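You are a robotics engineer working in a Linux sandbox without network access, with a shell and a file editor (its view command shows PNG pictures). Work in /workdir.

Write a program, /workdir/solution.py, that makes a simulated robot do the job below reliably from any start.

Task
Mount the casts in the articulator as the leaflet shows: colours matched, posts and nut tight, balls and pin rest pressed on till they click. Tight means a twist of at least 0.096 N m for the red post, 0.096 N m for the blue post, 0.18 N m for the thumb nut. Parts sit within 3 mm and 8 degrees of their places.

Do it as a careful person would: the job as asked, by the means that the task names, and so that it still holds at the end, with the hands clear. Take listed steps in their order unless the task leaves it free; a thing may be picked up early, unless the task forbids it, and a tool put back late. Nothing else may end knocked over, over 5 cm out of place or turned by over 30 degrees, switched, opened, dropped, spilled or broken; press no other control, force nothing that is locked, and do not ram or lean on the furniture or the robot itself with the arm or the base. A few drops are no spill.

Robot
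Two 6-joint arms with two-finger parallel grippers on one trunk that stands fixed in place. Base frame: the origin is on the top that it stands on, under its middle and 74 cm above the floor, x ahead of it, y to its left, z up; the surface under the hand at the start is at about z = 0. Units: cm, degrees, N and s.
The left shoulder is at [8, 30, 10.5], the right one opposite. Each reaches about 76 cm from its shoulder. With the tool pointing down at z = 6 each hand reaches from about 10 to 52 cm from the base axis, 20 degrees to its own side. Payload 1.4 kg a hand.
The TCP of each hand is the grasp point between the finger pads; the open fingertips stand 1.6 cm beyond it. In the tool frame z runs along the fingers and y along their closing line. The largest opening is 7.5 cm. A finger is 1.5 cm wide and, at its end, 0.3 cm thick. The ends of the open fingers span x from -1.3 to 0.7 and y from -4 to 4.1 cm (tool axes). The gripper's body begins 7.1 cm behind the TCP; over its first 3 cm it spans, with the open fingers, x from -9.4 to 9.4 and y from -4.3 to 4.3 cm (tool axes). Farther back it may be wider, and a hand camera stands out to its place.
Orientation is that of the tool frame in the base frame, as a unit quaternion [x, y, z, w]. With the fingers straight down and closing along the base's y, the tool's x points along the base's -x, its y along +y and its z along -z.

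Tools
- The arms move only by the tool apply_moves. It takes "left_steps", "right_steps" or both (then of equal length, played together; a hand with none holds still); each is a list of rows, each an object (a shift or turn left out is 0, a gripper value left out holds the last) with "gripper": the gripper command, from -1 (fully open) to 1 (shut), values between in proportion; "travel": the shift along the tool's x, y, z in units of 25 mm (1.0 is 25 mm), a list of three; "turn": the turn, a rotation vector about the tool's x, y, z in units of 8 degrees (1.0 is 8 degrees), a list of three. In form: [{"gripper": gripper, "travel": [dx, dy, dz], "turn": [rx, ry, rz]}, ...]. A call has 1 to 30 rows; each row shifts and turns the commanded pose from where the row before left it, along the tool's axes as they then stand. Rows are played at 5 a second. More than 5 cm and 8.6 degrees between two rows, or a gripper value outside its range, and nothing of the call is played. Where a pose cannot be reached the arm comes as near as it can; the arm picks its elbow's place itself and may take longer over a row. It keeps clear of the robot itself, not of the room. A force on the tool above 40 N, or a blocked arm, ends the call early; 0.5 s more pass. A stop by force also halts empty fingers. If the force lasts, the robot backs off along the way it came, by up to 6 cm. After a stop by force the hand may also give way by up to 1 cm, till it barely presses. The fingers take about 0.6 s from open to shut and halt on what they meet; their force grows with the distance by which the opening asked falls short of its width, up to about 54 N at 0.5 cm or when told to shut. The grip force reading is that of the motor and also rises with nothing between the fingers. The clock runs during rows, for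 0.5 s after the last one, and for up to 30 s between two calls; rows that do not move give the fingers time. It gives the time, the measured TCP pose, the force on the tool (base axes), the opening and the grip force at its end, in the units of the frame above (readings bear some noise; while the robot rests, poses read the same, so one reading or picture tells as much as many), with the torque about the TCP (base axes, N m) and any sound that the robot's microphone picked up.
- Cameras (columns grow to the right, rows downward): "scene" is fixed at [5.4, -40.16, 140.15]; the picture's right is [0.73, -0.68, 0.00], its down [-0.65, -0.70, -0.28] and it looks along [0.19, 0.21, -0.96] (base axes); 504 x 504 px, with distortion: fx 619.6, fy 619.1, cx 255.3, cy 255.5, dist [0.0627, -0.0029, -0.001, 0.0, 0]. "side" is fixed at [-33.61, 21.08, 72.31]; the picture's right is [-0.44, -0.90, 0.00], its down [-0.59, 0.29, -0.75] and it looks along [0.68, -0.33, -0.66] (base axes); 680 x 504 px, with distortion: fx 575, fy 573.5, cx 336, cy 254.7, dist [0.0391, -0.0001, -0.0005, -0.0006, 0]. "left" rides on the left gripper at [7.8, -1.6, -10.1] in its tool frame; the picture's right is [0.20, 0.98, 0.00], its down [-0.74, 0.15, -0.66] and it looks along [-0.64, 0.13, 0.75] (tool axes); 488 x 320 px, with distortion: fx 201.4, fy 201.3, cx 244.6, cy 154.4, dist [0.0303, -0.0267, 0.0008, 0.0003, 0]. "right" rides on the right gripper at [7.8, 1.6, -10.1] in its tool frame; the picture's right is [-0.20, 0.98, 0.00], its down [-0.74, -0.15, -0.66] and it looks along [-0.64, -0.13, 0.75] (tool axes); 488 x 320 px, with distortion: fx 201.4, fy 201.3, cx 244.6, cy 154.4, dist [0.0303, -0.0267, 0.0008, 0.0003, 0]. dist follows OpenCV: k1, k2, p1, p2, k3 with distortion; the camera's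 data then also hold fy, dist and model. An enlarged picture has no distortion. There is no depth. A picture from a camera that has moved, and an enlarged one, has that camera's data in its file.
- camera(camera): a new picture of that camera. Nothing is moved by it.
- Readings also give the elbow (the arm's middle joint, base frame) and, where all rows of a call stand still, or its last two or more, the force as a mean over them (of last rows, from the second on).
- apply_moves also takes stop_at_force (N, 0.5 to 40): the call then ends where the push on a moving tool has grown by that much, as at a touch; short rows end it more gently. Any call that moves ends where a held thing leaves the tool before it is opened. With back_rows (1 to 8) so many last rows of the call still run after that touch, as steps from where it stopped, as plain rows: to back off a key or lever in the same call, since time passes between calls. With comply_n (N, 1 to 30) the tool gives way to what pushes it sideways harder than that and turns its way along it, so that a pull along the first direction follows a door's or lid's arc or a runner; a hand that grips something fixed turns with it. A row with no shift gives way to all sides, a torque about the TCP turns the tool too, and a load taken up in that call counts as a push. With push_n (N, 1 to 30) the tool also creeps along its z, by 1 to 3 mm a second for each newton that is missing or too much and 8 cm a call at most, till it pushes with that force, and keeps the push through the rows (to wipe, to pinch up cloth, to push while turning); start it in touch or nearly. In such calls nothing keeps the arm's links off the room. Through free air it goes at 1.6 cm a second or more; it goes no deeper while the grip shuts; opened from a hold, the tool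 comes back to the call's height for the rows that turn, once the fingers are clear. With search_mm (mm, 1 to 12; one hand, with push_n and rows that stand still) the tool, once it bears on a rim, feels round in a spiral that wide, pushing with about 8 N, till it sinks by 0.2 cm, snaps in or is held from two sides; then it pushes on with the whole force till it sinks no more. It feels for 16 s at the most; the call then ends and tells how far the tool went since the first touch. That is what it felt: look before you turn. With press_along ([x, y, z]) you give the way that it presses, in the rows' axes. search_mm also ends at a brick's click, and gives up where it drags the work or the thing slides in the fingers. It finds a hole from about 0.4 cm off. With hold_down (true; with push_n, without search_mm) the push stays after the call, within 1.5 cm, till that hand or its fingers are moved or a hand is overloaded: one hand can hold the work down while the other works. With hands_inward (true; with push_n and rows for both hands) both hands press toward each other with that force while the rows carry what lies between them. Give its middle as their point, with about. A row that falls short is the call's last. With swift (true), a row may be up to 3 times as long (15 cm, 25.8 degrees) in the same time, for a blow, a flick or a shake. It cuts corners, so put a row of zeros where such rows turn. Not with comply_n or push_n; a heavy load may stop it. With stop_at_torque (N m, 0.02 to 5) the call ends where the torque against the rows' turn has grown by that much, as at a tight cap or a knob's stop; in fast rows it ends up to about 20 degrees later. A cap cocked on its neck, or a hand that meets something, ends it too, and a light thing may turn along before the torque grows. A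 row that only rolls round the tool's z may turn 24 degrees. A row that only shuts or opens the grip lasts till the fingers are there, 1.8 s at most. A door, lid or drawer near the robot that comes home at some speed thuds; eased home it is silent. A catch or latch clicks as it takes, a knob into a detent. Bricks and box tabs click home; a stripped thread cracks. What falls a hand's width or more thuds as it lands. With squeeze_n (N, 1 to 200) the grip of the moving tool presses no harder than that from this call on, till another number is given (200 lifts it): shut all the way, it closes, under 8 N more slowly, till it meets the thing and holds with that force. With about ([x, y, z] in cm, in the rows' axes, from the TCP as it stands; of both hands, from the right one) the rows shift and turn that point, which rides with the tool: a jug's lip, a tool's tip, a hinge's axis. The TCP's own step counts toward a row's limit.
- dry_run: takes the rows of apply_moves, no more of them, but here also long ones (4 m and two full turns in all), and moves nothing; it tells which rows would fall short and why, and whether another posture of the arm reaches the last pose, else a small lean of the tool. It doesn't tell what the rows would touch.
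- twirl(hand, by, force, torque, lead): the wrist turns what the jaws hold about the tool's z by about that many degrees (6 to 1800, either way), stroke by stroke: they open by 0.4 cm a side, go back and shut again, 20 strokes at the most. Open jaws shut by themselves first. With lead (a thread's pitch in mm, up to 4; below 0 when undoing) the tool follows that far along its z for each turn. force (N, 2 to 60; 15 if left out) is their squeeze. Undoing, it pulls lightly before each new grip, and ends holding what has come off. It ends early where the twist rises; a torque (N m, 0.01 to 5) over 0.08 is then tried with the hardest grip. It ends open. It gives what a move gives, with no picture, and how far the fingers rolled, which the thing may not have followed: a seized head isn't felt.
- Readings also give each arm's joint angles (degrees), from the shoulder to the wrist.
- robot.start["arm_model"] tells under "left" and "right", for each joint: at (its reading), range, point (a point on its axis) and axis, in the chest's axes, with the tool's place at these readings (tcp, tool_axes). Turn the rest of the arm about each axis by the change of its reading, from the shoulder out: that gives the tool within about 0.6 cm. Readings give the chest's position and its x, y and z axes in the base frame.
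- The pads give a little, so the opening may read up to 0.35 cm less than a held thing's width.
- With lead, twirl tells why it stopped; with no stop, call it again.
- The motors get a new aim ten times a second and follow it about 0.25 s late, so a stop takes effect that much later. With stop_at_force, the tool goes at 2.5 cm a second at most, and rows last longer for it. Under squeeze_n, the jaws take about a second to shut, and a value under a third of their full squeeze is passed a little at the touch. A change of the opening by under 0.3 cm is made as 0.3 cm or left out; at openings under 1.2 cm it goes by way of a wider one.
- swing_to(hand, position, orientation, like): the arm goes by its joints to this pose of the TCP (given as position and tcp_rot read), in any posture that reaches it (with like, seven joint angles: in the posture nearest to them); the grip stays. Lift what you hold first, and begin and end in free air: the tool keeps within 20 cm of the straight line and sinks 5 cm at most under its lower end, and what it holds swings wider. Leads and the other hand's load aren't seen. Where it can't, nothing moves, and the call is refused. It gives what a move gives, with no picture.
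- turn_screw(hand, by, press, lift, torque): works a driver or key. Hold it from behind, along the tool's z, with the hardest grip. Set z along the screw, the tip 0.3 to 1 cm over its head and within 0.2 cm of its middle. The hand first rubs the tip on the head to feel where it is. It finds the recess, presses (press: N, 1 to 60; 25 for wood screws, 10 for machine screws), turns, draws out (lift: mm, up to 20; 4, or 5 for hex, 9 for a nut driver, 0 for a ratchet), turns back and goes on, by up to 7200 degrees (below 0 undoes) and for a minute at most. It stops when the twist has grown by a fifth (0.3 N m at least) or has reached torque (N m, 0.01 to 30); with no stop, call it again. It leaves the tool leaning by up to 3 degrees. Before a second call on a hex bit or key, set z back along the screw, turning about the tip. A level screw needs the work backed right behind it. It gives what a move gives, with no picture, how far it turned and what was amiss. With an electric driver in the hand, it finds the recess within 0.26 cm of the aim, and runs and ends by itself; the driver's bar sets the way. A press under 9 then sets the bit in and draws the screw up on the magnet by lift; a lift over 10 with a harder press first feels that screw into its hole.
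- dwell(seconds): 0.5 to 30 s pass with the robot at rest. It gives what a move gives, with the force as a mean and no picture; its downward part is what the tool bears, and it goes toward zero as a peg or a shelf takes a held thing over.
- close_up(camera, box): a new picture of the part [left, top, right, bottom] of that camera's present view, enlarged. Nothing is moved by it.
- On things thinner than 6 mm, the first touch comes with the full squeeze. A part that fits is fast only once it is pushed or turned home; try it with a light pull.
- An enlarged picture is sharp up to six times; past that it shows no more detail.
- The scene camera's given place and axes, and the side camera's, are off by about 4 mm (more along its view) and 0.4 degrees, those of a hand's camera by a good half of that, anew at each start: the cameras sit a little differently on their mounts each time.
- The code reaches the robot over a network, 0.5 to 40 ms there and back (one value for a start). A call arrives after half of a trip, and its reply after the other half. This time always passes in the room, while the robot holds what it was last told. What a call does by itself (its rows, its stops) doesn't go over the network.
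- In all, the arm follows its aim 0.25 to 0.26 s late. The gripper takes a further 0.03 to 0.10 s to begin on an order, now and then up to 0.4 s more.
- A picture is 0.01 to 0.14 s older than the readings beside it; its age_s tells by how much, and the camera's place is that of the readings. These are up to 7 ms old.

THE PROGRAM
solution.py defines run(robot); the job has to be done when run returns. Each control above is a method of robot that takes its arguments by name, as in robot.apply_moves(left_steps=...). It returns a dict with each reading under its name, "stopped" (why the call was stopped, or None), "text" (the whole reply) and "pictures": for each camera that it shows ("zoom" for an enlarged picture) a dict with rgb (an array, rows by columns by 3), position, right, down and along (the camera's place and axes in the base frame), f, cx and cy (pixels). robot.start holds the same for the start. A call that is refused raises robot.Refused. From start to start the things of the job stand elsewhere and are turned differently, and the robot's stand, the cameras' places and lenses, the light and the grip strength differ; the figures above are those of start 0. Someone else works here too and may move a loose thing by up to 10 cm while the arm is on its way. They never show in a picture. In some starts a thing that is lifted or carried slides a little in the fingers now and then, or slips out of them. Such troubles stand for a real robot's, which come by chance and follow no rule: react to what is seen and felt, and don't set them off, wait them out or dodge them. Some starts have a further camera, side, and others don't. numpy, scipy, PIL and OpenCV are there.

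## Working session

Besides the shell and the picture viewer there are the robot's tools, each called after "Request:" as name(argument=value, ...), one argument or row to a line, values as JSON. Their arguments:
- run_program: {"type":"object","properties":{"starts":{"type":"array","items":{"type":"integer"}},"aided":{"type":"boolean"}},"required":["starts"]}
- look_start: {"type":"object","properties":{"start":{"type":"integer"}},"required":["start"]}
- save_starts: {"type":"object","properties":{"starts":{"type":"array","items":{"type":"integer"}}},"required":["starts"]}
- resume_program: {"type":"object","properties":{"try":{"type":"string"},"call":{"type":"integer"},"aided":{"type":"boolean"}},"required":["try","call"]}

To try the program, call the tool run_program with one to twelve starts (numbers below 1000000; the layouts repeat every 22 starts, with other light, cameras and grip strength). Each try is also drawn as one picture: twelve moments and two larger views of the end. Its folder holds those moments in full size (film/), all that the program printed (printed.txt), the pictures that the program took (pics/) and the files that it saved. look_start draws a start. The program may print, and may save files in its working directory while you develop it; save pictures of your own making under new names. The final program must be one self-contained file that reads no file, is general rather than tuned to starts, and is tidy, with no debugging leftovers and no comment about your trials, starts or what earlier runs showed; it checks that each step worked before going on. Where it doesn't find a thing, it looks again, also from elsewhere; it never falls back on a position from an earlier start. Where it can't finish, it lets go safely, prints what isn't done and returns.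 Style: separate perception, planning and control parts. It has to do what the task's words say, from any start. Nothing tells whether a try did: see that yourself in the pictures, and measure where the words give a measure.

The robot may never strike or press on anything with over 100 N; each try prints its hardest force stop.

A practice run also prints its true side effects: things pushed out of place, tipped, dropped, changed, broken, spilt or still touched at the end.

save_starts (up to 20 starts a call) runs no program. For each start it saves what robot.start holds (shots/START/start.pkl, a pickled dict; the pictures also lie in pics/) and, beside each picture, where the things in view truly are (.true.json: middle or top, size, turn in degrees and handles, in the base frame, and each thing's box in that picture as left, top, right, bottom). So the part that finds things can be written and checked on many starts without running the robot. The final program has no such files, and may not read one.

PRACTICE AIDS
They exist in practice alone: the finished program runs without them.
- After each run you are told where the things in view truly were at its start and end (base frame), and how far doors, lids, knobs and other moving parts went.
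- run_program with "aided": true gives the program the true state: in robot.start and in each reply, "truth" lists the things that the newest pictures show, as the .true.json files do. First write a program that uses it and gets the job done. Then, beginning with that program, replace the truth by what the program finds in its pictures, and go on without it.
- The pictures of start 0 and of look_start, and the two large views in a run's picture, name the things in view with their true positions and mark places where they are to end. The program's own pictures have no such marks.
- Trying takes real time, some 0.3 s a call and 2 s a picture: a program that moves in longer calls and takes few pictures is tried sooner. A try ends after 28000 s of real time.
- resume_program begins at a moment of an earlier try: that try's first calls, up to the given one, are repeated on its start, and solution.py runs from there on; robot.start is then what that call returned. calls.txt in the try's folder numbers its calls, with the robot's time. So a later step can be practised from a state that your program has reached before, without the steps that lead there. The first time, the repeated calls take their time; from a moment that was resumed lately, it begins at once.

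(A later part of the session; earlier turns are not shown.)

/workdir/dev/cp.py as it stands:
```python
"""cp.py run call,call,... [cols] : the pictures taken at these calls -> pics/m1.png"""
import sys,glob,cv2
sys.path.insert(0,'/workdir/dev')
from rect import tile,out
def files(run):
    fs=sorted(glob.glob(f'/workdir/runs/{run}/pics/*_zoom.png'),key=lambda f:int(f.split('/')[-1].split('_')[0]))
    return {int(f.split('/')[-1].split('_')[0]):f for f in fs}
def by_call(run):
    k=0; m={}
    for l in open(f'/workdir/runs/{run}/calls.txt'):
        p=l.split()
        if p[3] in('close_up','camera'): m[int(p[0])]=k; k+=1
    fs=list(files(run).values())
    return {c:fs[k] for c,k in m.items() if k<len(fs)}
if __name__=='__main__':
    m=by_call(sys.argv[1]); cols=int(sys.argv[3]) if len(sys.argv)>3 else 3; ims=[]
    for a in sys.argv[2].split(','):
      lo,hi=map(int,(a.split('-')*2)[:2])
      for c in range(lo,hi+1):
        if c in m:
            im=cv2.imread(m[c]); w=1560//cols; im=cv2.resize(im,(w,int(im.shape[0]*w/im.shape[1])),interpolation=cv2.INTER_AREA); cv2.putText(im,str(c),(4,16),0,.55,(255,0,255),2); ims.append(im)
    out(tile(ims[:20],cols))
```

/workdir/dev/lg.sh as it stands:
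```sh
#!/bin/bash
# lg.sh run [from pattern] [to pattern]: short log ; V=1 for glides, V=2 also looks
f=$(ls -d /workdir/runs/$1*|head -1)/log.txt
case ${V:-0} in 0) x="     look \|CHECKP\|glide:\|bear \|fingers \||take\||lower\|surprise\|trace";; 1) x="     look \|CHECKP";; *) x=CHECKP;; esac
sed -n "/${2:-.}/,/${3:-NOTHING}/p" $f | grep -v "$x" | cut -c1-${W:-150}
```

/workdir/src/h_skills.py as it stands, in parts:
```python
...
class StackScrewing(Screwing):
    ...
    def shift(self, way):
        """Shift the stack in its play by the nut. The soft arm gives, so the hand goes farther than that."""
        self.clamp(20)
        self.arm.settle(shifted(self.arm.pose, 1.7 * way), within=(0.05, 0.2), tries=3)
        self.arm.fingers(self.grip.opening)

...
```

```bash
cd /workdir
rm -rf src_052; cp -r src src_052; V=2 W=150 dev/lg.sh 052_start254 "do blue ball" | grep -v "surprise" | head -60 | cut -c1-150
```

```text
[291 449s] do blue ball
[292 449s]    astray 29.78 -8.40 90.0
[292 449s]    plan leg(left grip(tilt 70) [36.24  1.35  9.3 ] c5.1 last) -14.999999999999998
[292 449s] ||take left blue ball grip(tilt 70)
[294 453s]    swing left [-0.1 -0.   0.3  0.1 -0.1 -0.1]
[295 453s]     look l blue ball m0.02 l10 d0.44
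[299 455s]     look l blue ball m0.03 l12 d0.77
[299 455s]    gone left ['blue ball']
[299 455s] ||||TROUBLE in reach_for : the blue ball is not where it was @ ['reach_for', 'go_over', 'look_round']
[299 455s] |recover blue ball the blue ball is not where it was
[300 457s]    astray 29.78 -8.40 90.0
[301 458s]    fingers 4.45 0.1 {}
[302 460s] ||find [blue ball]
[303 460s]       at truth blue ball shows 0.00 score 0.56 top [ 0.74 72.55 30.06  1.57]
[303 460s]       at truth blue ball shows 0.00 score 0.53 top [ 0.82 69.49 27.59  0.  ]
[308 460s]    search scene 1 lost ['blue ball']
[309 460s]       at truth blue ball shows 1.00 score 0.86 top [ 0.79  4.38 17.22  0.79]
[309 460s]       at truth blue ball shows 1.00 score 0.73 top [ 0.72 -5.95 11.86  3.53]
[310 460s]    search left 1 lost []
[311 460s]    astray 36.60 -8.40 90.0
[311 460s]    plan None -14.999999999999998
[311 460s] ||inspect blue ball
[313 477s]    look down on [ 4.15 17.56  0.89] right
[314 477s]     look r blue ball m0.72 l14 d1.94
[314 477s] ||TROUBLE in attempt : no hand can bring the blue ball to its place @ ['attempt', 'mount', 'fetch']
[314 477s] |recover blue ball no hand can bring the blue ball to its place
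[315 478s]    astray 36.32 -8.35 90.4
[316 479s]    fingers 7.49 0.0 {}
[318 480s]    astray 36.32 -8.35 90.4
[318 480s]    plan None -14.999999999999998
[318 480s] ||inspect blue ball
[320 486s]    swing right [ 0.1 -0.3  0.5 -0.3 -0.2  0.1]
[320 486s]    look down on [ 4.51 17.81  0.93] right
[321 486s]     look r blue ball m0.71 l14 d1.15
[321 486s] ||TROUBLE in attempt : no hand can bring the blue ball to its place @ ['attempt', 'mount', 'fetch']
[321 486s] |recover blue ball no hand can bring the blue ball to its place
[322 487s]    astray 36.27 -8.35 90.4
[323 488s]    fingers 7.49 0.2 {}
[325 489s]    astray 36.27 -8.35 90.4
[325 489s]    plan None -14.999999999999998
[325 489s] ||inspect blue ball
[326 494s]    look down on [ 4.58 17.86  0.93] right
[327 494s]     look r blue ball m0.75 l14 d0.34
[327 494s] ||TROUBLE in attempt : no hand can bring the blue ball to its place @ ['attempt', 'mount', 'fetch']
[327 494s] |recover blue ball no hand can bring the blue ball to its place
[328 495s]    astray 36.26 -8.35 90.4
[329 495s]    fingers 7.49 0.0 {}
[331 497s]    astray 36.26 -8.35 90.4
[331 497s]    plan None -14.999999999999998
[331 497s] ||inspect blue ball
[332 501s]    look down on [ 4.59 17.86  0.93] right
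[333 501s]     look r blue ball m0.74 l14 d0.51
[333 501s] ||TROUBLE in attempt : no hand can bring the blue ball to its place @ ['attempt', 'mount', 'fetch']
[333 501s] |recover blue ball no hand can bring the blue ball to its place
[334 502s]    astray 36.24 -8.34 90.3
[335 503s]    fingers 7.49 0.1 {}
[337 505s]    astray 36.24 -8.34 90.3
[337 505s]    plan None -14.999999999999998
[337 505s] ||inspect blue ball
[339 510s]    swing right [ 0.1 -0.2  0.3 -0.1  0.   0. ]
```

```bash
cd /workdir && grep -n "base" runs/052_start282/log.txt | head -24 | cut -c1-260
```

```text
2:[2 0s]       confirm scene base MISSED off 0.5 score 0.77 ['best 0.76(array([0.63, 0.79, 0.99], dtype=float32), np.float64(0.7752279735033857))', 'row 0.76 m0.51 l117']
6:[25 0s]    search scene 16 lost ['base', 'wax box', 'upper cast', 'wax bite', 'red ball']
11:[31 56s] |find [base, wax box, upper cast, wax bite, red ball]
12:[35 56s]       confirm scene base MISSED off 1.5 score 0.63 ['best 0.00']
15:[44 56s]    search scene 5 lost ['base', 'upper cast', 'wax bite', 'red ball']
16:[48 56s]       confirm scene base MISSED off 1.6 score 0.62 ['best 0.00']
19:[56 56s]    search scene 4 lost ['base', 'upper cast', 'wax bite', 'red ball']
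20:[60 92s]       confirm scene base MISSED off 2.5 score 0.63 ['best 0.00']
27:[68 92s]    search scene 4 lost ['base', 'red ball']
28:[70 106s]       at truth base shows 0.55 score 0.61 top [ 0.7  15.71 -0.68  3.71]
32:[77 106s]    search scene 2 lost ['base', 'red ball']
33:[80 116s]       at truth base shows 0.31 score 0.59 top [ 0.7  15.71 -0.68  3.71]
36:[83 116s]    search scene 2 lost ['base']
37:[86 126s]       at truth base shows 0.60 score 0.63 top [ 0.7  15.71 -0.68  3.71]
38:[88 126s]       confirm scene base MISSED off 1.5 score 0.62 ['best 0.00']
39:[89 126s]    search scene 1 lost ['base']
40:[92 135s]       at truth base shows 0.12 score 0.58 top [ 0.69 15.71 -0.68  3.71]
41:[94 135s]    search scene 1 lost ['base']
43:[97 144s]       at truth base shows 0.87 score 0.55 top [ 0.71 15.71 -4.64  3.71]
44:[99 144s]    search left 1 lost ['base']
47:[103 151s]       at truth base shows 0.43 score 0.68 top [  0.69  22.64 -22.45   2.38]
48:[104 151s]       confirm right base MISSED off 1.8 score 0.69 ['best 0.66(array([0.61, 1.  , 0.4 ], dtype=float32), np.float64(0.6463805026897609))', 'row 0.66 m0.46 l117']
49:[104 151s]    search right 1 lost ['base']
51:[107 160s]       at truth base shows 0.97 score 0.48 top [  0.66  21.65 -28.39   2.38]
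```

```bash
cd /workdir && grep "base MISSED" runs/052_start282/log.txt | cut -c1-230 | sed -n 5,24p; python3 dev/cp.py 052_start282 1,2,104,108 2; cat dev/trf.py | cut -c1-260
```

```text
[88 126s]       confirm scene base MISSED off 1.5 score 0.62 ['best 0.00']
[104 151s]       confirm right base MISSED off 1.8 score 0.69 ['best 0.66(array([0.61, 1.  , 0.4 ], dtype=float32), np.float64(0.6463805026897609))', 'row 0.66 m0.46 l117']
[630 926s]       confirm right base MISSED off 1.8 score 0.70 ['best 0.66(array([0.62, 1.  , 0.4 ], dtype=float32), np.float64(0.6517631562361081))', 'row 0.66 m0.51 l108']
[1226 1756s]       confirm left base MISSED off 2.7 score 0.61 ['best 0.58(array([0.37, 0.36, 0.94], dtype=float32), np.float64(0.5325100224345235))']
def _tpos(name):
    t=Spy.truth.get(name); return None if t is None else np.array(t['centre'][:2])
_search=Finder.search; _confirm=Finder.confirm; _efit=Eyes.fit; NOTE=[]
def efit(s,pic,cam,names):
    f=_efit(s,pic,cam,names); fr=sys._getframe(1)
    if fr.f_code.co_name=='confirm': NOTE.append('row %.2f m%.2f l%.0f'%(fr.f_locals['row'][0],f[names[0]].match,f[names[0]].length))
    return f
Eyes.fit=efit
_sus=View.suspects
def sus(s,probes,spots,yaws):
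    r=_sus(s,probes,spots,yaws); fr=sys._getframe(1)
    if fr.f_code.co_name=='confirm': NOTE.append('best %.2f'%(r[0,0] if len(r) else 0)+(str(s.by_colour(probes,r[0])) if len(r) else ''))
    elif fr.f_code.co_name=='seek' and len(fr.f_back.f_locals['names'])<4:
        p=_tpos(fr.f_locals['name'])
        if p is not None:
            g=grid_of([p-1.5,p+1.5],.3); sc=max(s.score(probes,g,y).max() for y in yaws)
            log('      at truth',fr.f_locals['name'],'shows %.2f score %.2f'%(s.shows(level(p[None],0)+probes.points).mean(),sc),'top',r[0] if len(r) else None)
    return r
View.suspects=sus
def confirm(s,camera,name,stance,row,table):
    NOTE.clear(); r=_confirm(s,camera,name,stance,row,table); p=_tpos(name); d=-1 if p is None else norm(row[1:3]-p)
    if r!=(d<3) and d>=0 or os.environ.get('ALL'): log('      confirm',camera,name,'%s off %.1f score %.2f'%('FALSE' if r else 'MISSED',d,row[0]),NOTE)
    return r
Finder.confirm=confirm
```

View /workdir/pics/m1.png

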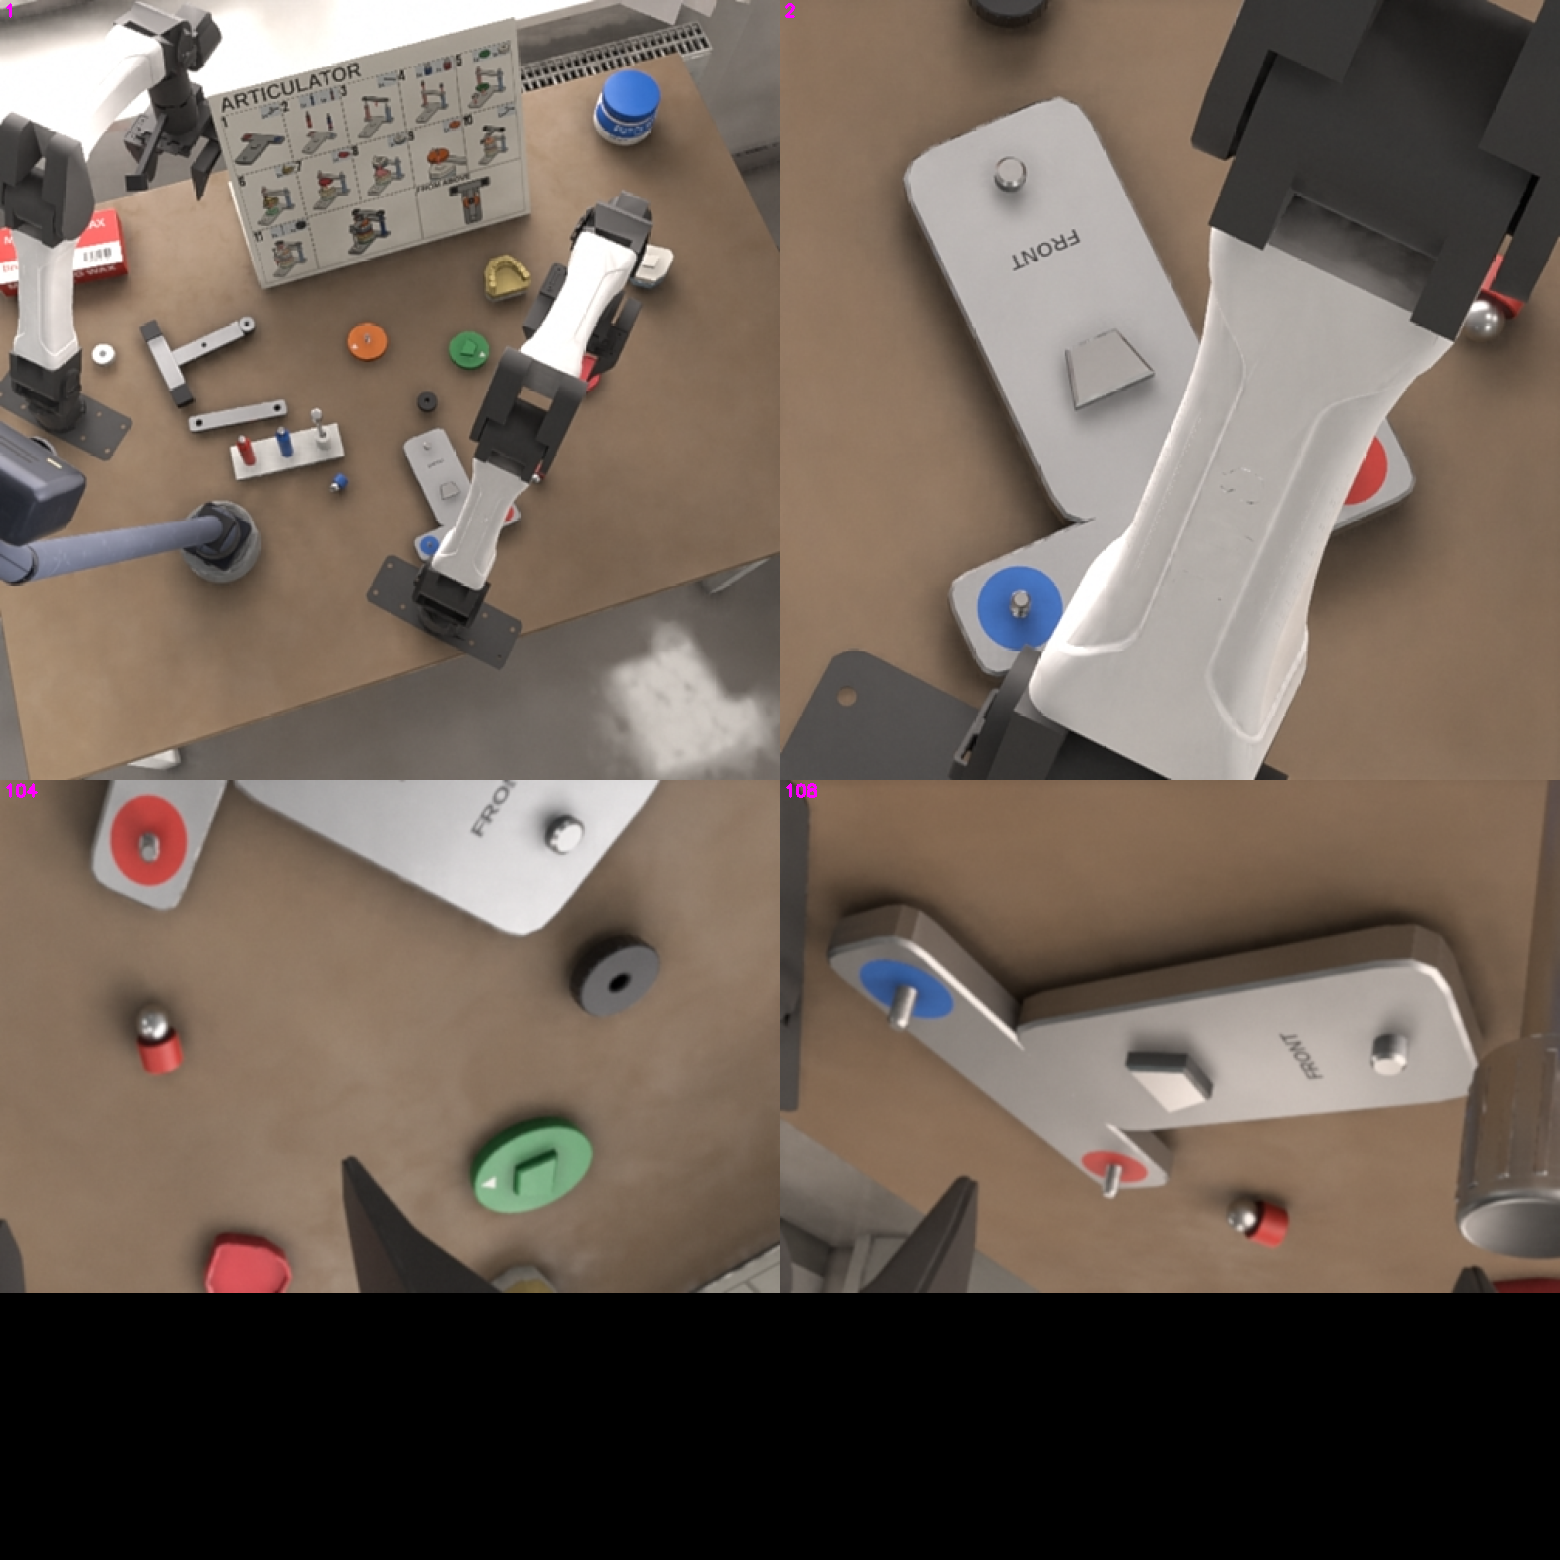

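```bash
cd /workdir && cp solution_051.py solution.py && df -h . | tail -1 && ls && wc -l src/*.py && du -sh runs/* | sort -h | tail -5
```

```text
/dev/vda        252G   74G  7.7G  91% /
build.py
dev
ends
pics
runs
shots
solution.py
solution_051.py
src
src_045
src_047
src_048
src_049
src_050
src_051
src_051a
src_052
start0
   120 src/a_geometry.py
   200 src/b_shapes.py
   110 src/b_things.py
   217 src/c_belief.py
   215 src/c_vision.py
   174 src/c_weyes.py
   503 src/c_xfinder.py
    95 src/d_kinematics.py
   175 src/e_room.py
   492 src/f_planner.py
    49 src/f_steps.py
   207 src/g_arm.py
   622 src/h_skills.py
   151 src/i_job.py
  3330 total
933M	runs/045_start187
1014M	runs/049_start205
1.1G	runs/040_start21
1.2G	runs/045_start181
1.7G	runs/049_start217
```

```bash
cd /workdir && cat src/c_xfinder.py
```

```text
# ======================================================================================
# Perception: finding things on the table
# ======================================================================================

# Logarithms of red over green, of blue over green and of brightness, each against the table's: means, deviations.
COLOURS = {
    "table": ((0, 0.01, -0.1), (0.045, 0.055, 0.45)),
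    "white": ((-0.135, 0.14, 0.68), (0.05, 0.055, 0.42)),
    "grey": ((-0.13, 0.145, 0.35), (0.06, 0.06, 0.48)),
    "black": ((-0.11, 0.14, -0.52), (0.07, 0.08, 0.42)),
    "slate": ((-0.3, 0.28, 0.1), (0.08, 0.08, 0.4)),
    "red": ((0.7, 0.12, -0.15), (0.3, 0.11, 0.5)),
    "orange": ((0.38, -0.43, 0.07), (0.1, 0.16, 0.35)),
    "yellow": ((-0.04, -0.22, 0.3), (0.045, 0.08, 0.35)),
    "green": ((-0.75, -0.26, -0.08), (0.22, 0.1, 0.35)),
    "blue": ((-0.5, 0.58, -0.06), (0.22, 0.18, 0.4)),
}
DRAB = np.isin(list(COLOURS), ("white", "grey", "black", "slate"))
WORKSPACE = np.array([(-12.0, -66.0), (92.0, 70.0)])
TABLE_MIDDLE = np.array([(8.0, -22.0), (44.0, 32.0)])
ARROW, STUD_GLARE = (0, -2.0, 1.0), Shape([prism(circle(0.55), 1.0, 3.2, "grey")])
GLANCES = np.vstack([Z, unit(level(circle(0.55)[::5], 1))])


def shades(rgb):
    logs = np.log(rgb + 6)
    return np.stack([logs[..., 0] - logs[..., 1], logs[..., 2] - logs[..., 1], logs.mean(-1)], -1)


def colour_maps(shade, leniency=1.0):
    """How well each colour fits each pixel's shade, against the colour that fits it best."""
    means, deviations = np.float32(list(COLOURS.values())).transpose(1, 0, 2)
    deviations[1:] *= leniency
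    likely = np.array([(1 + (((shade - m) / d) ** 2).sum(-1) / 6) ** -4.5 for m, d in zip(means, deviations)])
    return likely / (0.8 * likely.max(0) + 0.2 * likely + 0.004)


def commonest_shade(samples, start):
    """The middle of the crowd of shades whose hue is near that of start."""
    for width in (0.1, 0.06):
        start = np.average(samples, 0, np.exp(-(norm((samples - start)[:, :2]) / width) ** 2) + 1e-9)
    return start


@dataclass
class Probes:
    """Points in and around a thing that show the same colour from most directions above it."""
    points: np.ndarray
    colours: np.ndarray
    weights: np.ndarray
    size: float

    def core(self):
        """The indices of the innermost probes of each of the thing's own colours."""
        order = np.argsort(norm(self.points[:, :2]))
        return np.concatenate([order[self.colours[order] == k][:2] for k in np.unique(self.colours) if k])


def make_probes(parts, blur):
    """Probes for shapes at poses (shape, pose) that stand together on the table, for a picture with this blur (cm)."""
    corners = np.vstack([carry(T, shape.corners) for shape, T in parts])
    size = norm(corners[:, :2]).max()
    random, border = np.random.default_rng(0), 0.9 + 0.1 * size
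    inner = np.vstack([carry(T, random.dirichlet(np.full(len(s.corners), 2 / len(s.corners)), 150) @ s.corners)
                       for shape, T in parts for s in shape.solids]
                      + [carry(T, level(random.dirichlet(np.ones(len(m.outline)), 20) @ m.outline, m.z))
                         for shape, T in parts for m in shape.marks])
    edges = np.vstack([carry(T, shape.points) for shape, T in parts])
    edges = random.choice(edges[edges[:, 2] < 12], 400)
    outward = level(circle(border), 0)[random.integers(ROUND, size=len(edges))]
    around = edges + outward * random.uniform(0.5, 1, (len(edges), 1))
    points, seen = np.vstack([inner, around]), []
    for glance, aside in zip(np.vstack([GLANCES] * 2), level(circle(blur + 0.02 * size), 0)[::2]):
        eye = 150 * glance
        ends = points + aside
        ends = eye + (ends - eye) * eye[2] / (eye[2] - ends[:, 2:])
        shares, colours = zip(*(shape.colours_seen(point(inverse(T), eye), carry(inverse(T), ends))
                                for shape, T in parts))
        nearest = np.array(colours)[np.argmin(shares, 0), np.arange(len(ends))]
        seen.append(np.where(np.isfinite(shares).any(0), nearest, "table"))
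    chosen, colours, weights = [], [], []
    for k, colour in enumerate(COLOURS):
        steady = (np.array(seen) == colour).mean(0)
        fine = np.flatnonzero(steady > 0.8)
        picks = spread_evenly(points[fine], size + (26 if colour == "table" else 14), 2 * blur + 0.04 * size)
        chosen += fine[picks].tolist()
        colours += [k] * len(picks)
        weights += [max(len(picks), 1) ** -0.6] * len(picks)
    return Probes(points[chosen], np.array(colours), np.array(weights) / sum(weights), size)


def spread_evenly(points, count, apart):
    """The indices of up to so many points that lie as far apart as can be."""
    picks, away = [], np.full(len(points), np.inf)
    while len(picks) < count and away.max(initial=0) > apart:
        picks.append(int(away.argmax()))
        away = np.minimum(away, norm(points - points[picks[-1]]))
    return picks


class View:
    """A picture as maps of how well each colour fits, with the robot's arms left blank."""
    BLANK = 0.4

    def __init__(self, picture, where, arms, table=None, lenient=False):
        self.picture, self.back = picture, inverse(where)
        self.covered, core = (np.any([self._silhouette(*arm, size) for arm in arms], 0) for size in (1.2, 0.6))
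        shade = shades(cv2.GaussianBlur(picture.rgb, (0, 0), 0.6))
        if table is None:
            spots = level(grid_of(TABLE_MIDDLE, 1.0), 0)
            spots = spots[self.shows(spots)]
            samples = shade[self._pixels(spots)[:2]] if len(spots) > 100 else shade[::3, ::3].reshape(-1, 3)
            self.table = commonest_shade(samples, np.median(samples, 0))
        else:
            self.table = commonest_shade(shade[::3, ::3].reshape(-1, 3), table)
        shade = (shade - self.table).astype(np.float32)
        self.maps = colour_maps(shade)
        self.drab = self.maps[~DRAB].max(0) < 0.5
        if lenient:
            self.maps[1:] = np.maximum(self.maps, colour_maps(shade, 1.8))[1:]
        patches = cv2.connectedComponents((self.covered & self.drab).astype(np.uint8), connectivity=4)[1]
        self.maps[:, np.isin(patches, np.unique(patches[core & self.drab]))] = self.BLANK

    def _patch(self, corners, margin=0.0):
        """The pixels that a convex body with these corners in the camera's frame covers, with a margin in cm."""
        mask = np.zeros(self.picture.rgb.shape[:2], np.uint8)
        if corners[:, 2].min() > 1:
            pixels = self.picture.project(corners[:, None] + level(circle(margin)[::3], 0)).reshape(-1, 2)
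            cv2.fillConvexPoly(mask, cv2.convexHull(pixels.round().astype(np.int32)), 1)
        return mask > 0

    def _silhouette(self, shape, T, size):
        """The pixels that a part of the robot covers, with its balls at this share of their size."""
        if not isinstance(shape, Blob):
            return np.any([self._patch(carry(T, solid.corners)) for solid in shape.solids], 0)
        mask, centres = np.zeros(self.picture.rgb.shape[:2], np.uint8), carry(T, shape.balls[:, :3])
        for pixel, depth, radius in zip(self.picture.project(centres), centres[:, 2], size * shape.balls[:, 3]):
            if depth > 2 * radius:
                cv2.circle(mask, pixel.astype(int).tolist(), int(self.picture.focal * radius / depth), 1, -1)
        return mask > 0

    def hide(self, name, T):
        """Make background of a thing that is at the pose T in the room; what lies on it in another colour stays."""
        shape, T = SHAPES[name], self.back @ T
        pieces = [(solid.corners, solid.colour) for solid in shape.solids]
        pieces += [(level(mark.outline, mark.z), mark.colour) for mark in shape.marks]
        for corners, colour in pieces:
            self.covered |= self._patch(carry(T, corners))
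            patch = self._patch(carry(T, corners), 0.3)
            if name in SCENERY:
                patch |= self._patch(carry(T, corners), 1.5) & self.drab
            else:
                patch &= (self.maps[list(COLOURS).index(colour)] > 0.2) | self.drab
            self.maps[:, patch] = self.BLANK
            self.maps[0, patch] = 0.8

    def _pixels(self, points):
        seen = carry(self.back.astype(np.float32), points.astype(np.float32))
        pixels = self.picture.project(seen)
        columns, rows = np.moveaxis(np.round(pixels).clip(0, self.picture.size - 1).astype(int), -1, 0)
        return rows, columns, self.picture.inside(pixels, 0) & (seen[..., 2] > 2)

    def fitness(self, points, colours):
        """How well these colours fit at points of the room."""
        rows, columns, inside = self._pixels(points)
        return np.where(inside, self.maps[colours, rows, columns], self.BLANK)

    def score(self, probes, spots, yaw):
        """How well a thing fits at each spot (x, y) with this yaw."""
        return self.fitness(level(spots, 0)[:, None] + probes.points @ rot(yaw * Z).T, probes.colours) @ probes.weights

    def by_colour(self, probes, row):
        """How well each of a thing's own colours fits where a row (score, x, y, yaw) puts it, and all of them."""
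        fitness, own = self.fitness(carry(flat_pose(*row[1:]), probes.points), probes.colours), probes.colours > 0
        each = [fitness[probes.colours == k].mean() for k in np.unique(probes.colours[own])]
        return np.array(each), np.average(fitness[own], weights=probes.weights[own])

    def shows(self, points):
        """Whether points of the room are sure to be in plain view."""
        rows, columns, inside = self._pixels(points)
        return inside & ~self.covered[rows, columns]

    def contrast(self, inner, outer):
        """How much the colours differ, on the whole, between the points of each pair of sets in the room."""
        logs = np.log(cv2.GaussianBlur(self.picture.rgb, (0, 0), 1.5) + 6)
        change = norm(logs[self._pixels(inner)[:2]] - logs[self._pixels(outer)[:2]])
        return np.where(self.shows(inner) & self.shows(outer), (change / 0.4).clip(0, 1), self.BLANK).mean(-1)

    def suspects(self, probes, spots, yaws):
        """How well a thing fits at the likelier of these spots: rows of score, x, y and yaw, the best first."""
        places, core = level(spots, 0)[:, None], probes.core()
        places = places[self.fitness(places + probes.points[core] * Z, probes.colours[core]).max(1) > self.BLANK - 0.02]
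        if len(places) > 1500:
            places = places[(self.fitness(places + level(circle(probes.size + 2)[::4], 0), 0) > 0.6).sum(1) > 1]
        rows, own = [], probes.weights * (probes.colours > 0)
        for yaw in yaws:
            fitness = self.fitness(places + probes.points @ rot(yaw * Z).T, probes.colours)
            seen = fitness @ own > 0.52 * own.sum()
            rows.append(np.c_[fitness[seen] @ probes.weights, places[seen, 0, :2], np.full(seen.sum(), yaw)])
        rows = np.vstack(rows)
        return rows[np.argsort(-rows[:, 0])[:20000]]


class Area:
    """A convex part of the ground plan."""

    def __init__(self, points):
        hull = ConvexHull(points[:, :2])
        self.corners, self.sides = level(hull.points[hull.vertices], 0), hull.equations

    def depth(self, points):
        """How far points lie inside."""
        return -(points[..., :2] @ self.sides[:, :2].T + self.sides[:, 2]).max(-1)


def bare_table(view):
    """The spots at which a view shows wide stretches of table."""
    spots = level(grid_of([(-90, -90), (90, 90)], 1.0), 0).reshape(180, 180, 3)
    bare = cv2.erode((view.fitness(spots, 0) > 0.7).astype(np.uint8), np.ones((3, 3)))
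    patches = cv2.connectedComponents(bare, connectivity=4)[1]
    return spots[(np.bincount(patches.ravel())[patches] > 150) & (bare > 0)]


def grid_of(bounds, step):
    return np.stack(np.meshgrid(*(np.arange(low, high, step) for low, high in np.transpose(bounds))), -1).reshape(-1, 2)


def distinct(rows, count, apart, turned_by=np.inf):
    """The first few rows (score, x, y, yaw) that differ by a distance or a turn."""
    out = []
    while len(rows) and len(out) < count:
        out.append(rows[0])
        rows = rows[(norm(rows[:, 1:3] - rows[0, 1:3]) > apart) | (np.abs(wrap(rows[:, 3] - rows[0, 3])) > turned_by)]
    return out


class Finder:
    """Searches whole pictures for things by their colours, and makes sure of each by its edges in a closer view."""
    SPOTS = level(grid_of(WORKSPACE, 2.0), 0)

    def __init__(self, belief, eyes):
        self.belief, self.eyes = belief, eyes
        self.promise, self.explained = np.ones(len(self.SPOTS)), np.zeros(len(self.SPOTS), bool)
        self.last_seen, self.shunned, self.lenient = {}, [], False
        self.haunts = {(name, "board"): (T, spread((0.1, 0.1, 0.05), (0.7, 0.7, 0))) for name, T in IN_BOARD.items()}
        self.table = Area(np.array([np.zeros(3)] + [hand.chain.foot for hand in belief.hands.values()]))
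        for name in SHAPES:
            belief.lose(name)
        for name in IN_BOARD:
            self.put_on(name, "board")

    def put_on(self, name, parent):
        """Believe a part to be in one of its haunts, the places on other things in which it may be."""
        self.belief.put(name, parent, *self.haunts[name, parent])

    def family(self, name):
        """A thing and what rides on it."""
        return [name] + [n for n in SHAPES if self.belief.frames[n].parent == name]

    def probes(self, name, stance, blur):
        return make_probes([(SHAPES[n], stance @ self.belief.relative(n, name)[0]) for n in self.family(name)], blur)

    def loose(self):
        """The things that ride on nothing, the largest first."""
        return sorted((n for n in SHAPES if self.belief.frames[n].parent is None), key=lambda n: -SHAPES[n].radius)

    def smaller(self, name):
        return self.loose()[self.loose().index(name) + 1:]

    def view(self, picture, camera, shown, table=None):
        """A view in which all things but those shown are hidden; a whole picture needs no shade of the table."""
        view = View(picture, self.belief.pose(f"{camera} camera"), self.eyes.arms_in(camera), table, self.lenient)
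        if camera == "scene" and table is None:
            self.table = Area(np.vstack([self.table.corners, bare_table(view)]))
        for name in self.belief.known(SHAPES):
            if not any(name in self.family(one) for one in shown):
                view.hide(name, self.belief.pose(name))
        return view

    def around(self, spots, width):
        """Weights for all spots that fall off with the distance from each of these."""
        return np.exp(-(norm((self.SPOTS - spots[..., None, :])[..., :2]) / width) ** 2)

    def lose(self, name):
        """Give up a thing's place; the search for it will begin around there."""
        if self.belief.known([name]):
            self.last_seen[name] = point(self.belief.pose(name), SHAPES[name].centre)
            self.promise = self.promise.clip(1) + 50 * self.around(self.last_seen[name], 10)
        self.belief.lose(name)

    def shun(self, name):
        """Search for a thing elsewhere from now on, as what is in its place may only look like it."""
        self.shunned.append((name, point(self.belief.pose(name), SHAPES[name].centre)))

    def relent(self):
        """Search anew in shunned places too, or else take the colours less strictly; False if that is so already."""
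        changes = bool(self.shunned) or not self.lenient
        self.lenient, self.shunned, self.promise = self.lenient or not self.shunned, [], self.promise.clip(1)
        return changes

    def unexplained(self, spots):
        """How much of the table around each spot has never been seen bare, or under a known thing."""
        return self.around(spots, 10) @ (~self.explained & (self.table.depth(self.SPOTS) > 2))

    def next_spot(self):
        """The spot on the table around which a look promises the most."""
        spots = self.SPOTS[self.table.depth(self.SPOTS) > -4]
        spots = spots[(spots[:, :2] % 4 == 0).all(1)] if len(spots) > 100 else spots
        spot = spots[(self.around(spots, 7) @ (self.promise * (self.table.depth(self.SPOTS) > -8))).argmax()]
        self.promise *= 1 - 0.9 * self.around(spot, 9)
        return spot

    def search(self, camera, names, bounds=WORKSPACE):
        """Look for things in all that a camera sees of the ground within bounds; returns those that stay lost.

        A piece of a thing can pass for a smaller one, so the larger ones have the first claim.
        """
        names = set(names)
        overview = self.view(self.eyes.whole_picture(camera), camera, self.loose())
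        near = norm(self.SPOTS - inverse(overview.back)[:3, 3]) < (np.inf if camera == "scene" else 45)
        self.promise[overview.shows(self.SPOTS) & near] *= 0.6
        for name in self.loose():
            if name in names and self.seek(overview, camera, name, bounds):
                overview.back = inverse(self.belief.pose(f"{camera} camera"))
                names.update(n for n in self.belief.known(self.smaller(name))
                             if (self.heights_under(n, [name]) > 0.1).mean() > 0.4)
            for n in self.belief.known(self.family(name)):
                overview.hide(n, self.belief.pose(n))
        self.explained |= near & (overview.fitness(self.SPOTS, 0) > 0.6)
        return [name for name in self.loose() if name in names and not self.belief.known([name])]

    def seek(self, overview, camera, name, bounds):
        """Whether a thing is at one of the spots that look the most like it in a view."""
        if self.stands_on(camera, name, "board") or self.lenient and self.stands_on(camera, name, "base"):
            return True
        suspects, shunned = [], np.reshape([spot[:2] for one, spot in self.shunned if one == name], (-1, 1, 2))
        for stance in stances(name):
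            probes = self.probes(name, stance, 0.3)
            spots = grid_of(bounds, 0.35 + 0.06 * probes.size)
            spots = spots[(self.table.depth(spots) > -12) & (norm(spots - shunned) > probes.size + 3).all(0)]
            rows = overview.suspects(probes, spots, yaws_for(probes.size, 1.0))
            if name == "leaflet":
                return self.seek_leaflet(overview, camera, stance, rows[rows[:, 0] > 0.55])
            suspects += [(row, stance) for row in distinct(rows, 3, probes.size) if row[0] > 0.6]
        last = self.last_seen.get(name, np.full(3, np.inf))
        suspects.sort(key=lambda suspect: -suspect[0][0] - 0.15 * (norm(suspect[0][1:3] - last[:2]) < 12))
        if any(self.confirm(camera, name, stance, row, overview.table) for row, stance in suspects[:5]):
            return True
        self.belief.lose(name)
        for row, _ in suspects[:1 * (camera == "scene" and name not in SCENERY)]:
            self.promise += 50 * (row[0] - 0.6) * self.around(level(row[None, 1:3], 0)[0], 3)
        return False

    def stands_on(self, camera, name, parent):
        """Whether a part shows in its haunt on another thing."""
        if (name, parent) not in self.haunts or not self.belief.known([parent]):
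            return False
        self.put_on(name, parent)
        if shows(self.eyes.lenses[camera], SHAPES[name], self.belief.relative(name, f"{camera} camera")[0]):
            fit = self.eyes.look(camera, [name])[name]
            if fit.match > SURE_MATCH - 0.15 * self.lenient and fit.length > 5:
                return True
        self.belief.lose(name)
        return False

    def seek_leaflet(self, view, camera, stance, rows):
        """The leaflet stands on the table and faces the robot. Its print has edges too, so all its rim counts."""
        def places(rows):
            return pose(level(rows[:, 1:3], 0), rot(rows[:, 3:] * Z)) @ stance

        def ranked(rows, width):
            outlines = (level(inset(SHEET, by), 0) for by in (width, -width))
            rims = (np.linspace(corners, np.roll(corners, 1, 0), 13)[1:-1].reshape(-1, 3) for corners in outlines)
            return rows[np.argsort(-rows[:, 0] - view.contrast(*(carry(places(rows), rim) for rim in rims)))]

        feet, fronts, fits = places(rows)[:, :3, 3], places(rows)[:, :3, 2], []
        rows = rows[(self.table.depth(feet) > 5) & ((unit(feet) * fronts).sum(1) < -0.25)]
        for row in distinct(ranked(rows, 1.1), 6, 3, 6 * DEG):
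            near = row + self.eyes.random.normal(0, (0, 1.2, 1.2, 3 * DEG), (2000, 4))
            self.suppose(camera, "leaflet", stance, ranked(near, 0.6)[0])
            fits.append(self.eyes.fit(view.picture, camera, ["leaflet"])["leaflet"])
        self.belief.lose("leaflet")
        fits = [fit for fit in fits if fit.length > 60 and fit.match > 0.66]
        best = max(fits, key=lambda fit: fit.match, default=None)
        if best:
            self.belief.put("leaflet", None, self.belief.pose(f"{camera} camera") @ best.pose, spread(0.5, 1))
        return bool(best)

    def heights_under(self, name, others):
        """How high other things, with what rides on them, stand under the inner part of a thing."""
        shape = SHAPES[name]
        inner = np.vstack([0.8 * shape.corners + 0.2 * shape.centre, shape.centre])
        ends = carry(self.belief.pose(name), inner) * (1, 1, 0)
        eye, shares = ends[-1] + 100 * Z, np.ones(len(ends))
        for other in self.belief.known(n for one in others if one not in SCENERY for n in self.family(one)):
            back = inverse(self.belief.pose(other))
            if norm(point(back, ends[-1])) < 25:
                shares = np.minimum(shares, SHAPES[other].colours_seen(point(back, eye), carry(back, ends))[0])
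        return 100 * (1 - shares)

    def suppose(self, camera, name, stance, row):
        """Believe a thing to rest where a row (score, x, y, yaw) from a camera's picture says, maybe on another."""
        size, frame, T = SHAPES[name].radius, f"{camera} camera", flat_pose(*row[1:]) @ stance
        self.belief.put(name, None, T, spread(0.5, 2) if name in SCENERY else spread(0.01, 0.1))
        heights = self.heights_under(name, set(self.loose()) - {name, *self.smaller(name)})
        if name in SEATS and 0.5 < heights.max() < 2.5:
            eye = self.belief.pose(frame)[:3, 3]
            lift = (eye - T[:3, 3]) / eye[2] * heights[heights > 0.1].mean() * min(2 * (heights > 0.1).mean(), 1)
            self.belief.put(name, None, shifted(T, lift), spread(0.4, 6))
        self.belief.stir(name, 10, np.clip(16 / size, 5, 12) * (name not in ROUND_PARTS or lies(stance)))
        T = self.belief.relative(name, frame)[0]
        sight = unit(inverse(T)[:3, 3])
        across = (np.eye(3) - np.outer(sight, sight)) / (0.15 + 0.05 * size) ** 2
        self.belief.absorb([(name, frame, T, block_diag(across, np.zeros((3, 3))), np.zeros(6))])

    def confirm(self, camera, name, stance, row, table):
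        """Take a closer look at a suspect; where it is the thing, the belief learns its place."""
        family, probes = self.family(name), self.probes(name, stance, 0.06)
        self.suppose(camera, name, stance, row)
        corners = np.vstack([carry(self.belief.pose(n), SHAPES[n].corners) for n in family])
        picture = self.eyes.picture(camera, corners, 3.0)
        view, reach = self.view(picture, camera, [name, *self.smaller(name)], table), 1 + 0.1 * probes.size
        spots = grid_of([row[1:3] - reach, row[1:3] + reach], reach / 10)
        rows, tried = view.suspects(probes, spots, yaws_for(probes.size, 0.2)), []
        for row in distinct(rows, 1 if name in ROUND_PARTS and not lies(stance) else 5, np.inf, 25 * DEG):
            each, own = view.by_colour(probes, row)
            if row[0] > max(rows[0, 0] - 0.1, 0.66) and own > 0.62 and ("plate" not in name or each.min() > 0.45):
                self.suppose(camera, name, stance, row)
                fits = self.eyes.fit(picture, camera, family)
                match = np.average([fits[n].match for n in family], weights=[fits[n].length + 1e-6 for n in family])
                shown = fits[name].good and sum(fits[n].length for n in family) > 1.5 * SHAPES[name].radius
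                if shown and match > max(0.45, 1.35 - row[0]) or "ball" in name and row[0] > 0.78:
                    tried.append((match + row[0], row, fits))
                if match > 0.7:
                    break
        if tried:
            _, row, fits = max(tried, key=lambda t: t[0])
            self.suppose(camera, name, stance, row)
            self.eyes.absorb(camera, fits, name)
            self.check_arrow(camera, name)
        return bool(tried)

    def check_arrow(self, camera, name):
        """A plate is round but for its arrow: turn the belief where that plainly shows elsewhere; False if so."""
        if "plate" not in name:
            return True
        picture = self.eyes.picture(camera, carry(self.belief.pose(name), SHAPES[name].corners), 0.5)
        T, turns = self.belief.relative(name, f"{camera} camera")[0], np.arange(-180, 180, 3) * DEG
        ring, paleness = carry(T, rot(np.outer(turns, Z)) @ ARROW), np.zeros(len(turns))
        shown = in_sight(picture, ring, self.eyes.arms_in(camera) + [(STUD_GLARE, T)])
        if len(shown) > len(ring) / 2:
            hues = shades(sample(picture.rgb, picture.project(ring[None, shown]))[0])[:, :2]
            paleness[shown] = norm(hues - np.median(hues, 0))
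        paleness = (np.roll(paleness, -1) + paleness + np.roll(paleness, 1)) / 3
        if paleness[np.abs(turns) < 16 * DEG].max() > 0.75 * paleness.max() or paleness.max() < 0.35:
            return True
        frame = self.belief.frames[name]
        self.belief.put(name, frame.parent, frame.pose @ flat_pose(0, 0, turns[paleness.argmax()]), spread(0.01, 0.1))
        self.belief.stir(name, 0.4, 3)
        self.eyes.look(camera, [name])
        return False

    def check_dip(self, camera, name):
        """A ball on its side mostly lies level, but may have dipped onto its head: believe what matches better."""
        T = self.belief.pose(name)
        picture = self.eyes.picture(camera, carry(T, SHAPES[name].corners), 1.2)

        def suppose(dipped):
            lying = lying_pose(name, *point(T, SHAPES[name].centre)[:2], np.arctan2(T[1, 2], T[0, 2]), 17 * dipped)
            self.belief.put(name, None, lying @ flat_pose(0, 0, yaw_of(inverse(lying) @ T)), spread(0.01, 0.1))
            self.belief.stir(name, 0.25, 4)

        tried = []
        for dipped in (False, True):
            suppose(dipped)
            fits = self.eyes.fit(picture, camera, [name])
            tried.append((fits[name].match - 0.05 * dipped, fits))
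        fits = max(tried, key=lambda t: t[0])[1]
        suppose((self.belief.pose(f"{camera} camera") @ fits[name].pose)[2, 2] < -np.sin(9 * DEG))
        self.eyes.absorb(camera, fits, name)

    def gone(self, camera, names):
        """Those of the things that a camera should see in their places, but doesn't."""
        view = self.view(self.eyes.whole_picture(camera), camera, names)
        missing = []
        for name in names:
            T = self.belief.pose(name)
            middle = point(T, SHAPES[name].centre) * (1, 1, 0)
            probes = self.probes(name, shifted(T, -middle), 0.3)
            spots = middle[:2] + grid_of([(-0.6, -0.6), (0.7, 0.7)], 0.3)
            each, _ = view.by_colour(probes, np.r_[0, spots[view.score(probes, spots, 0).argmax()], 0])
            bare = view.fitness(middle + probes.points[probes.colours > 0], 0).mean()
            if view.shows(middle + probes.points).mean() > 0.8 and each.max() < 0.55 and bare > 0.3:
                if not self.eyes.look(camera, [name])[name].good:
                    missing.append(name)
        return missing


def yaws_for(size, step):
    """Yaws between which the far end of a thing of this size moves by about a step."""
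    return np.linspace(0, 2 * np.pi, int(np.clip(2 * np.pi * size / step, 16, 90)), endpoint=False)
```

```bash
cd /workdir && for d in runs/*; do n=${d#runs/}; r=${n%%_*}; if [ "$r" \< "051" ]; then rm -rf $d/looks $d/pics; fi; done; df -h . | tail -1; du -sh runs shots pics; ls runs | wc -l
```

```text
/dev/vda        252G   22G   60G  27% /
20G	runs
326M	shots
2.4M	pics
182
```

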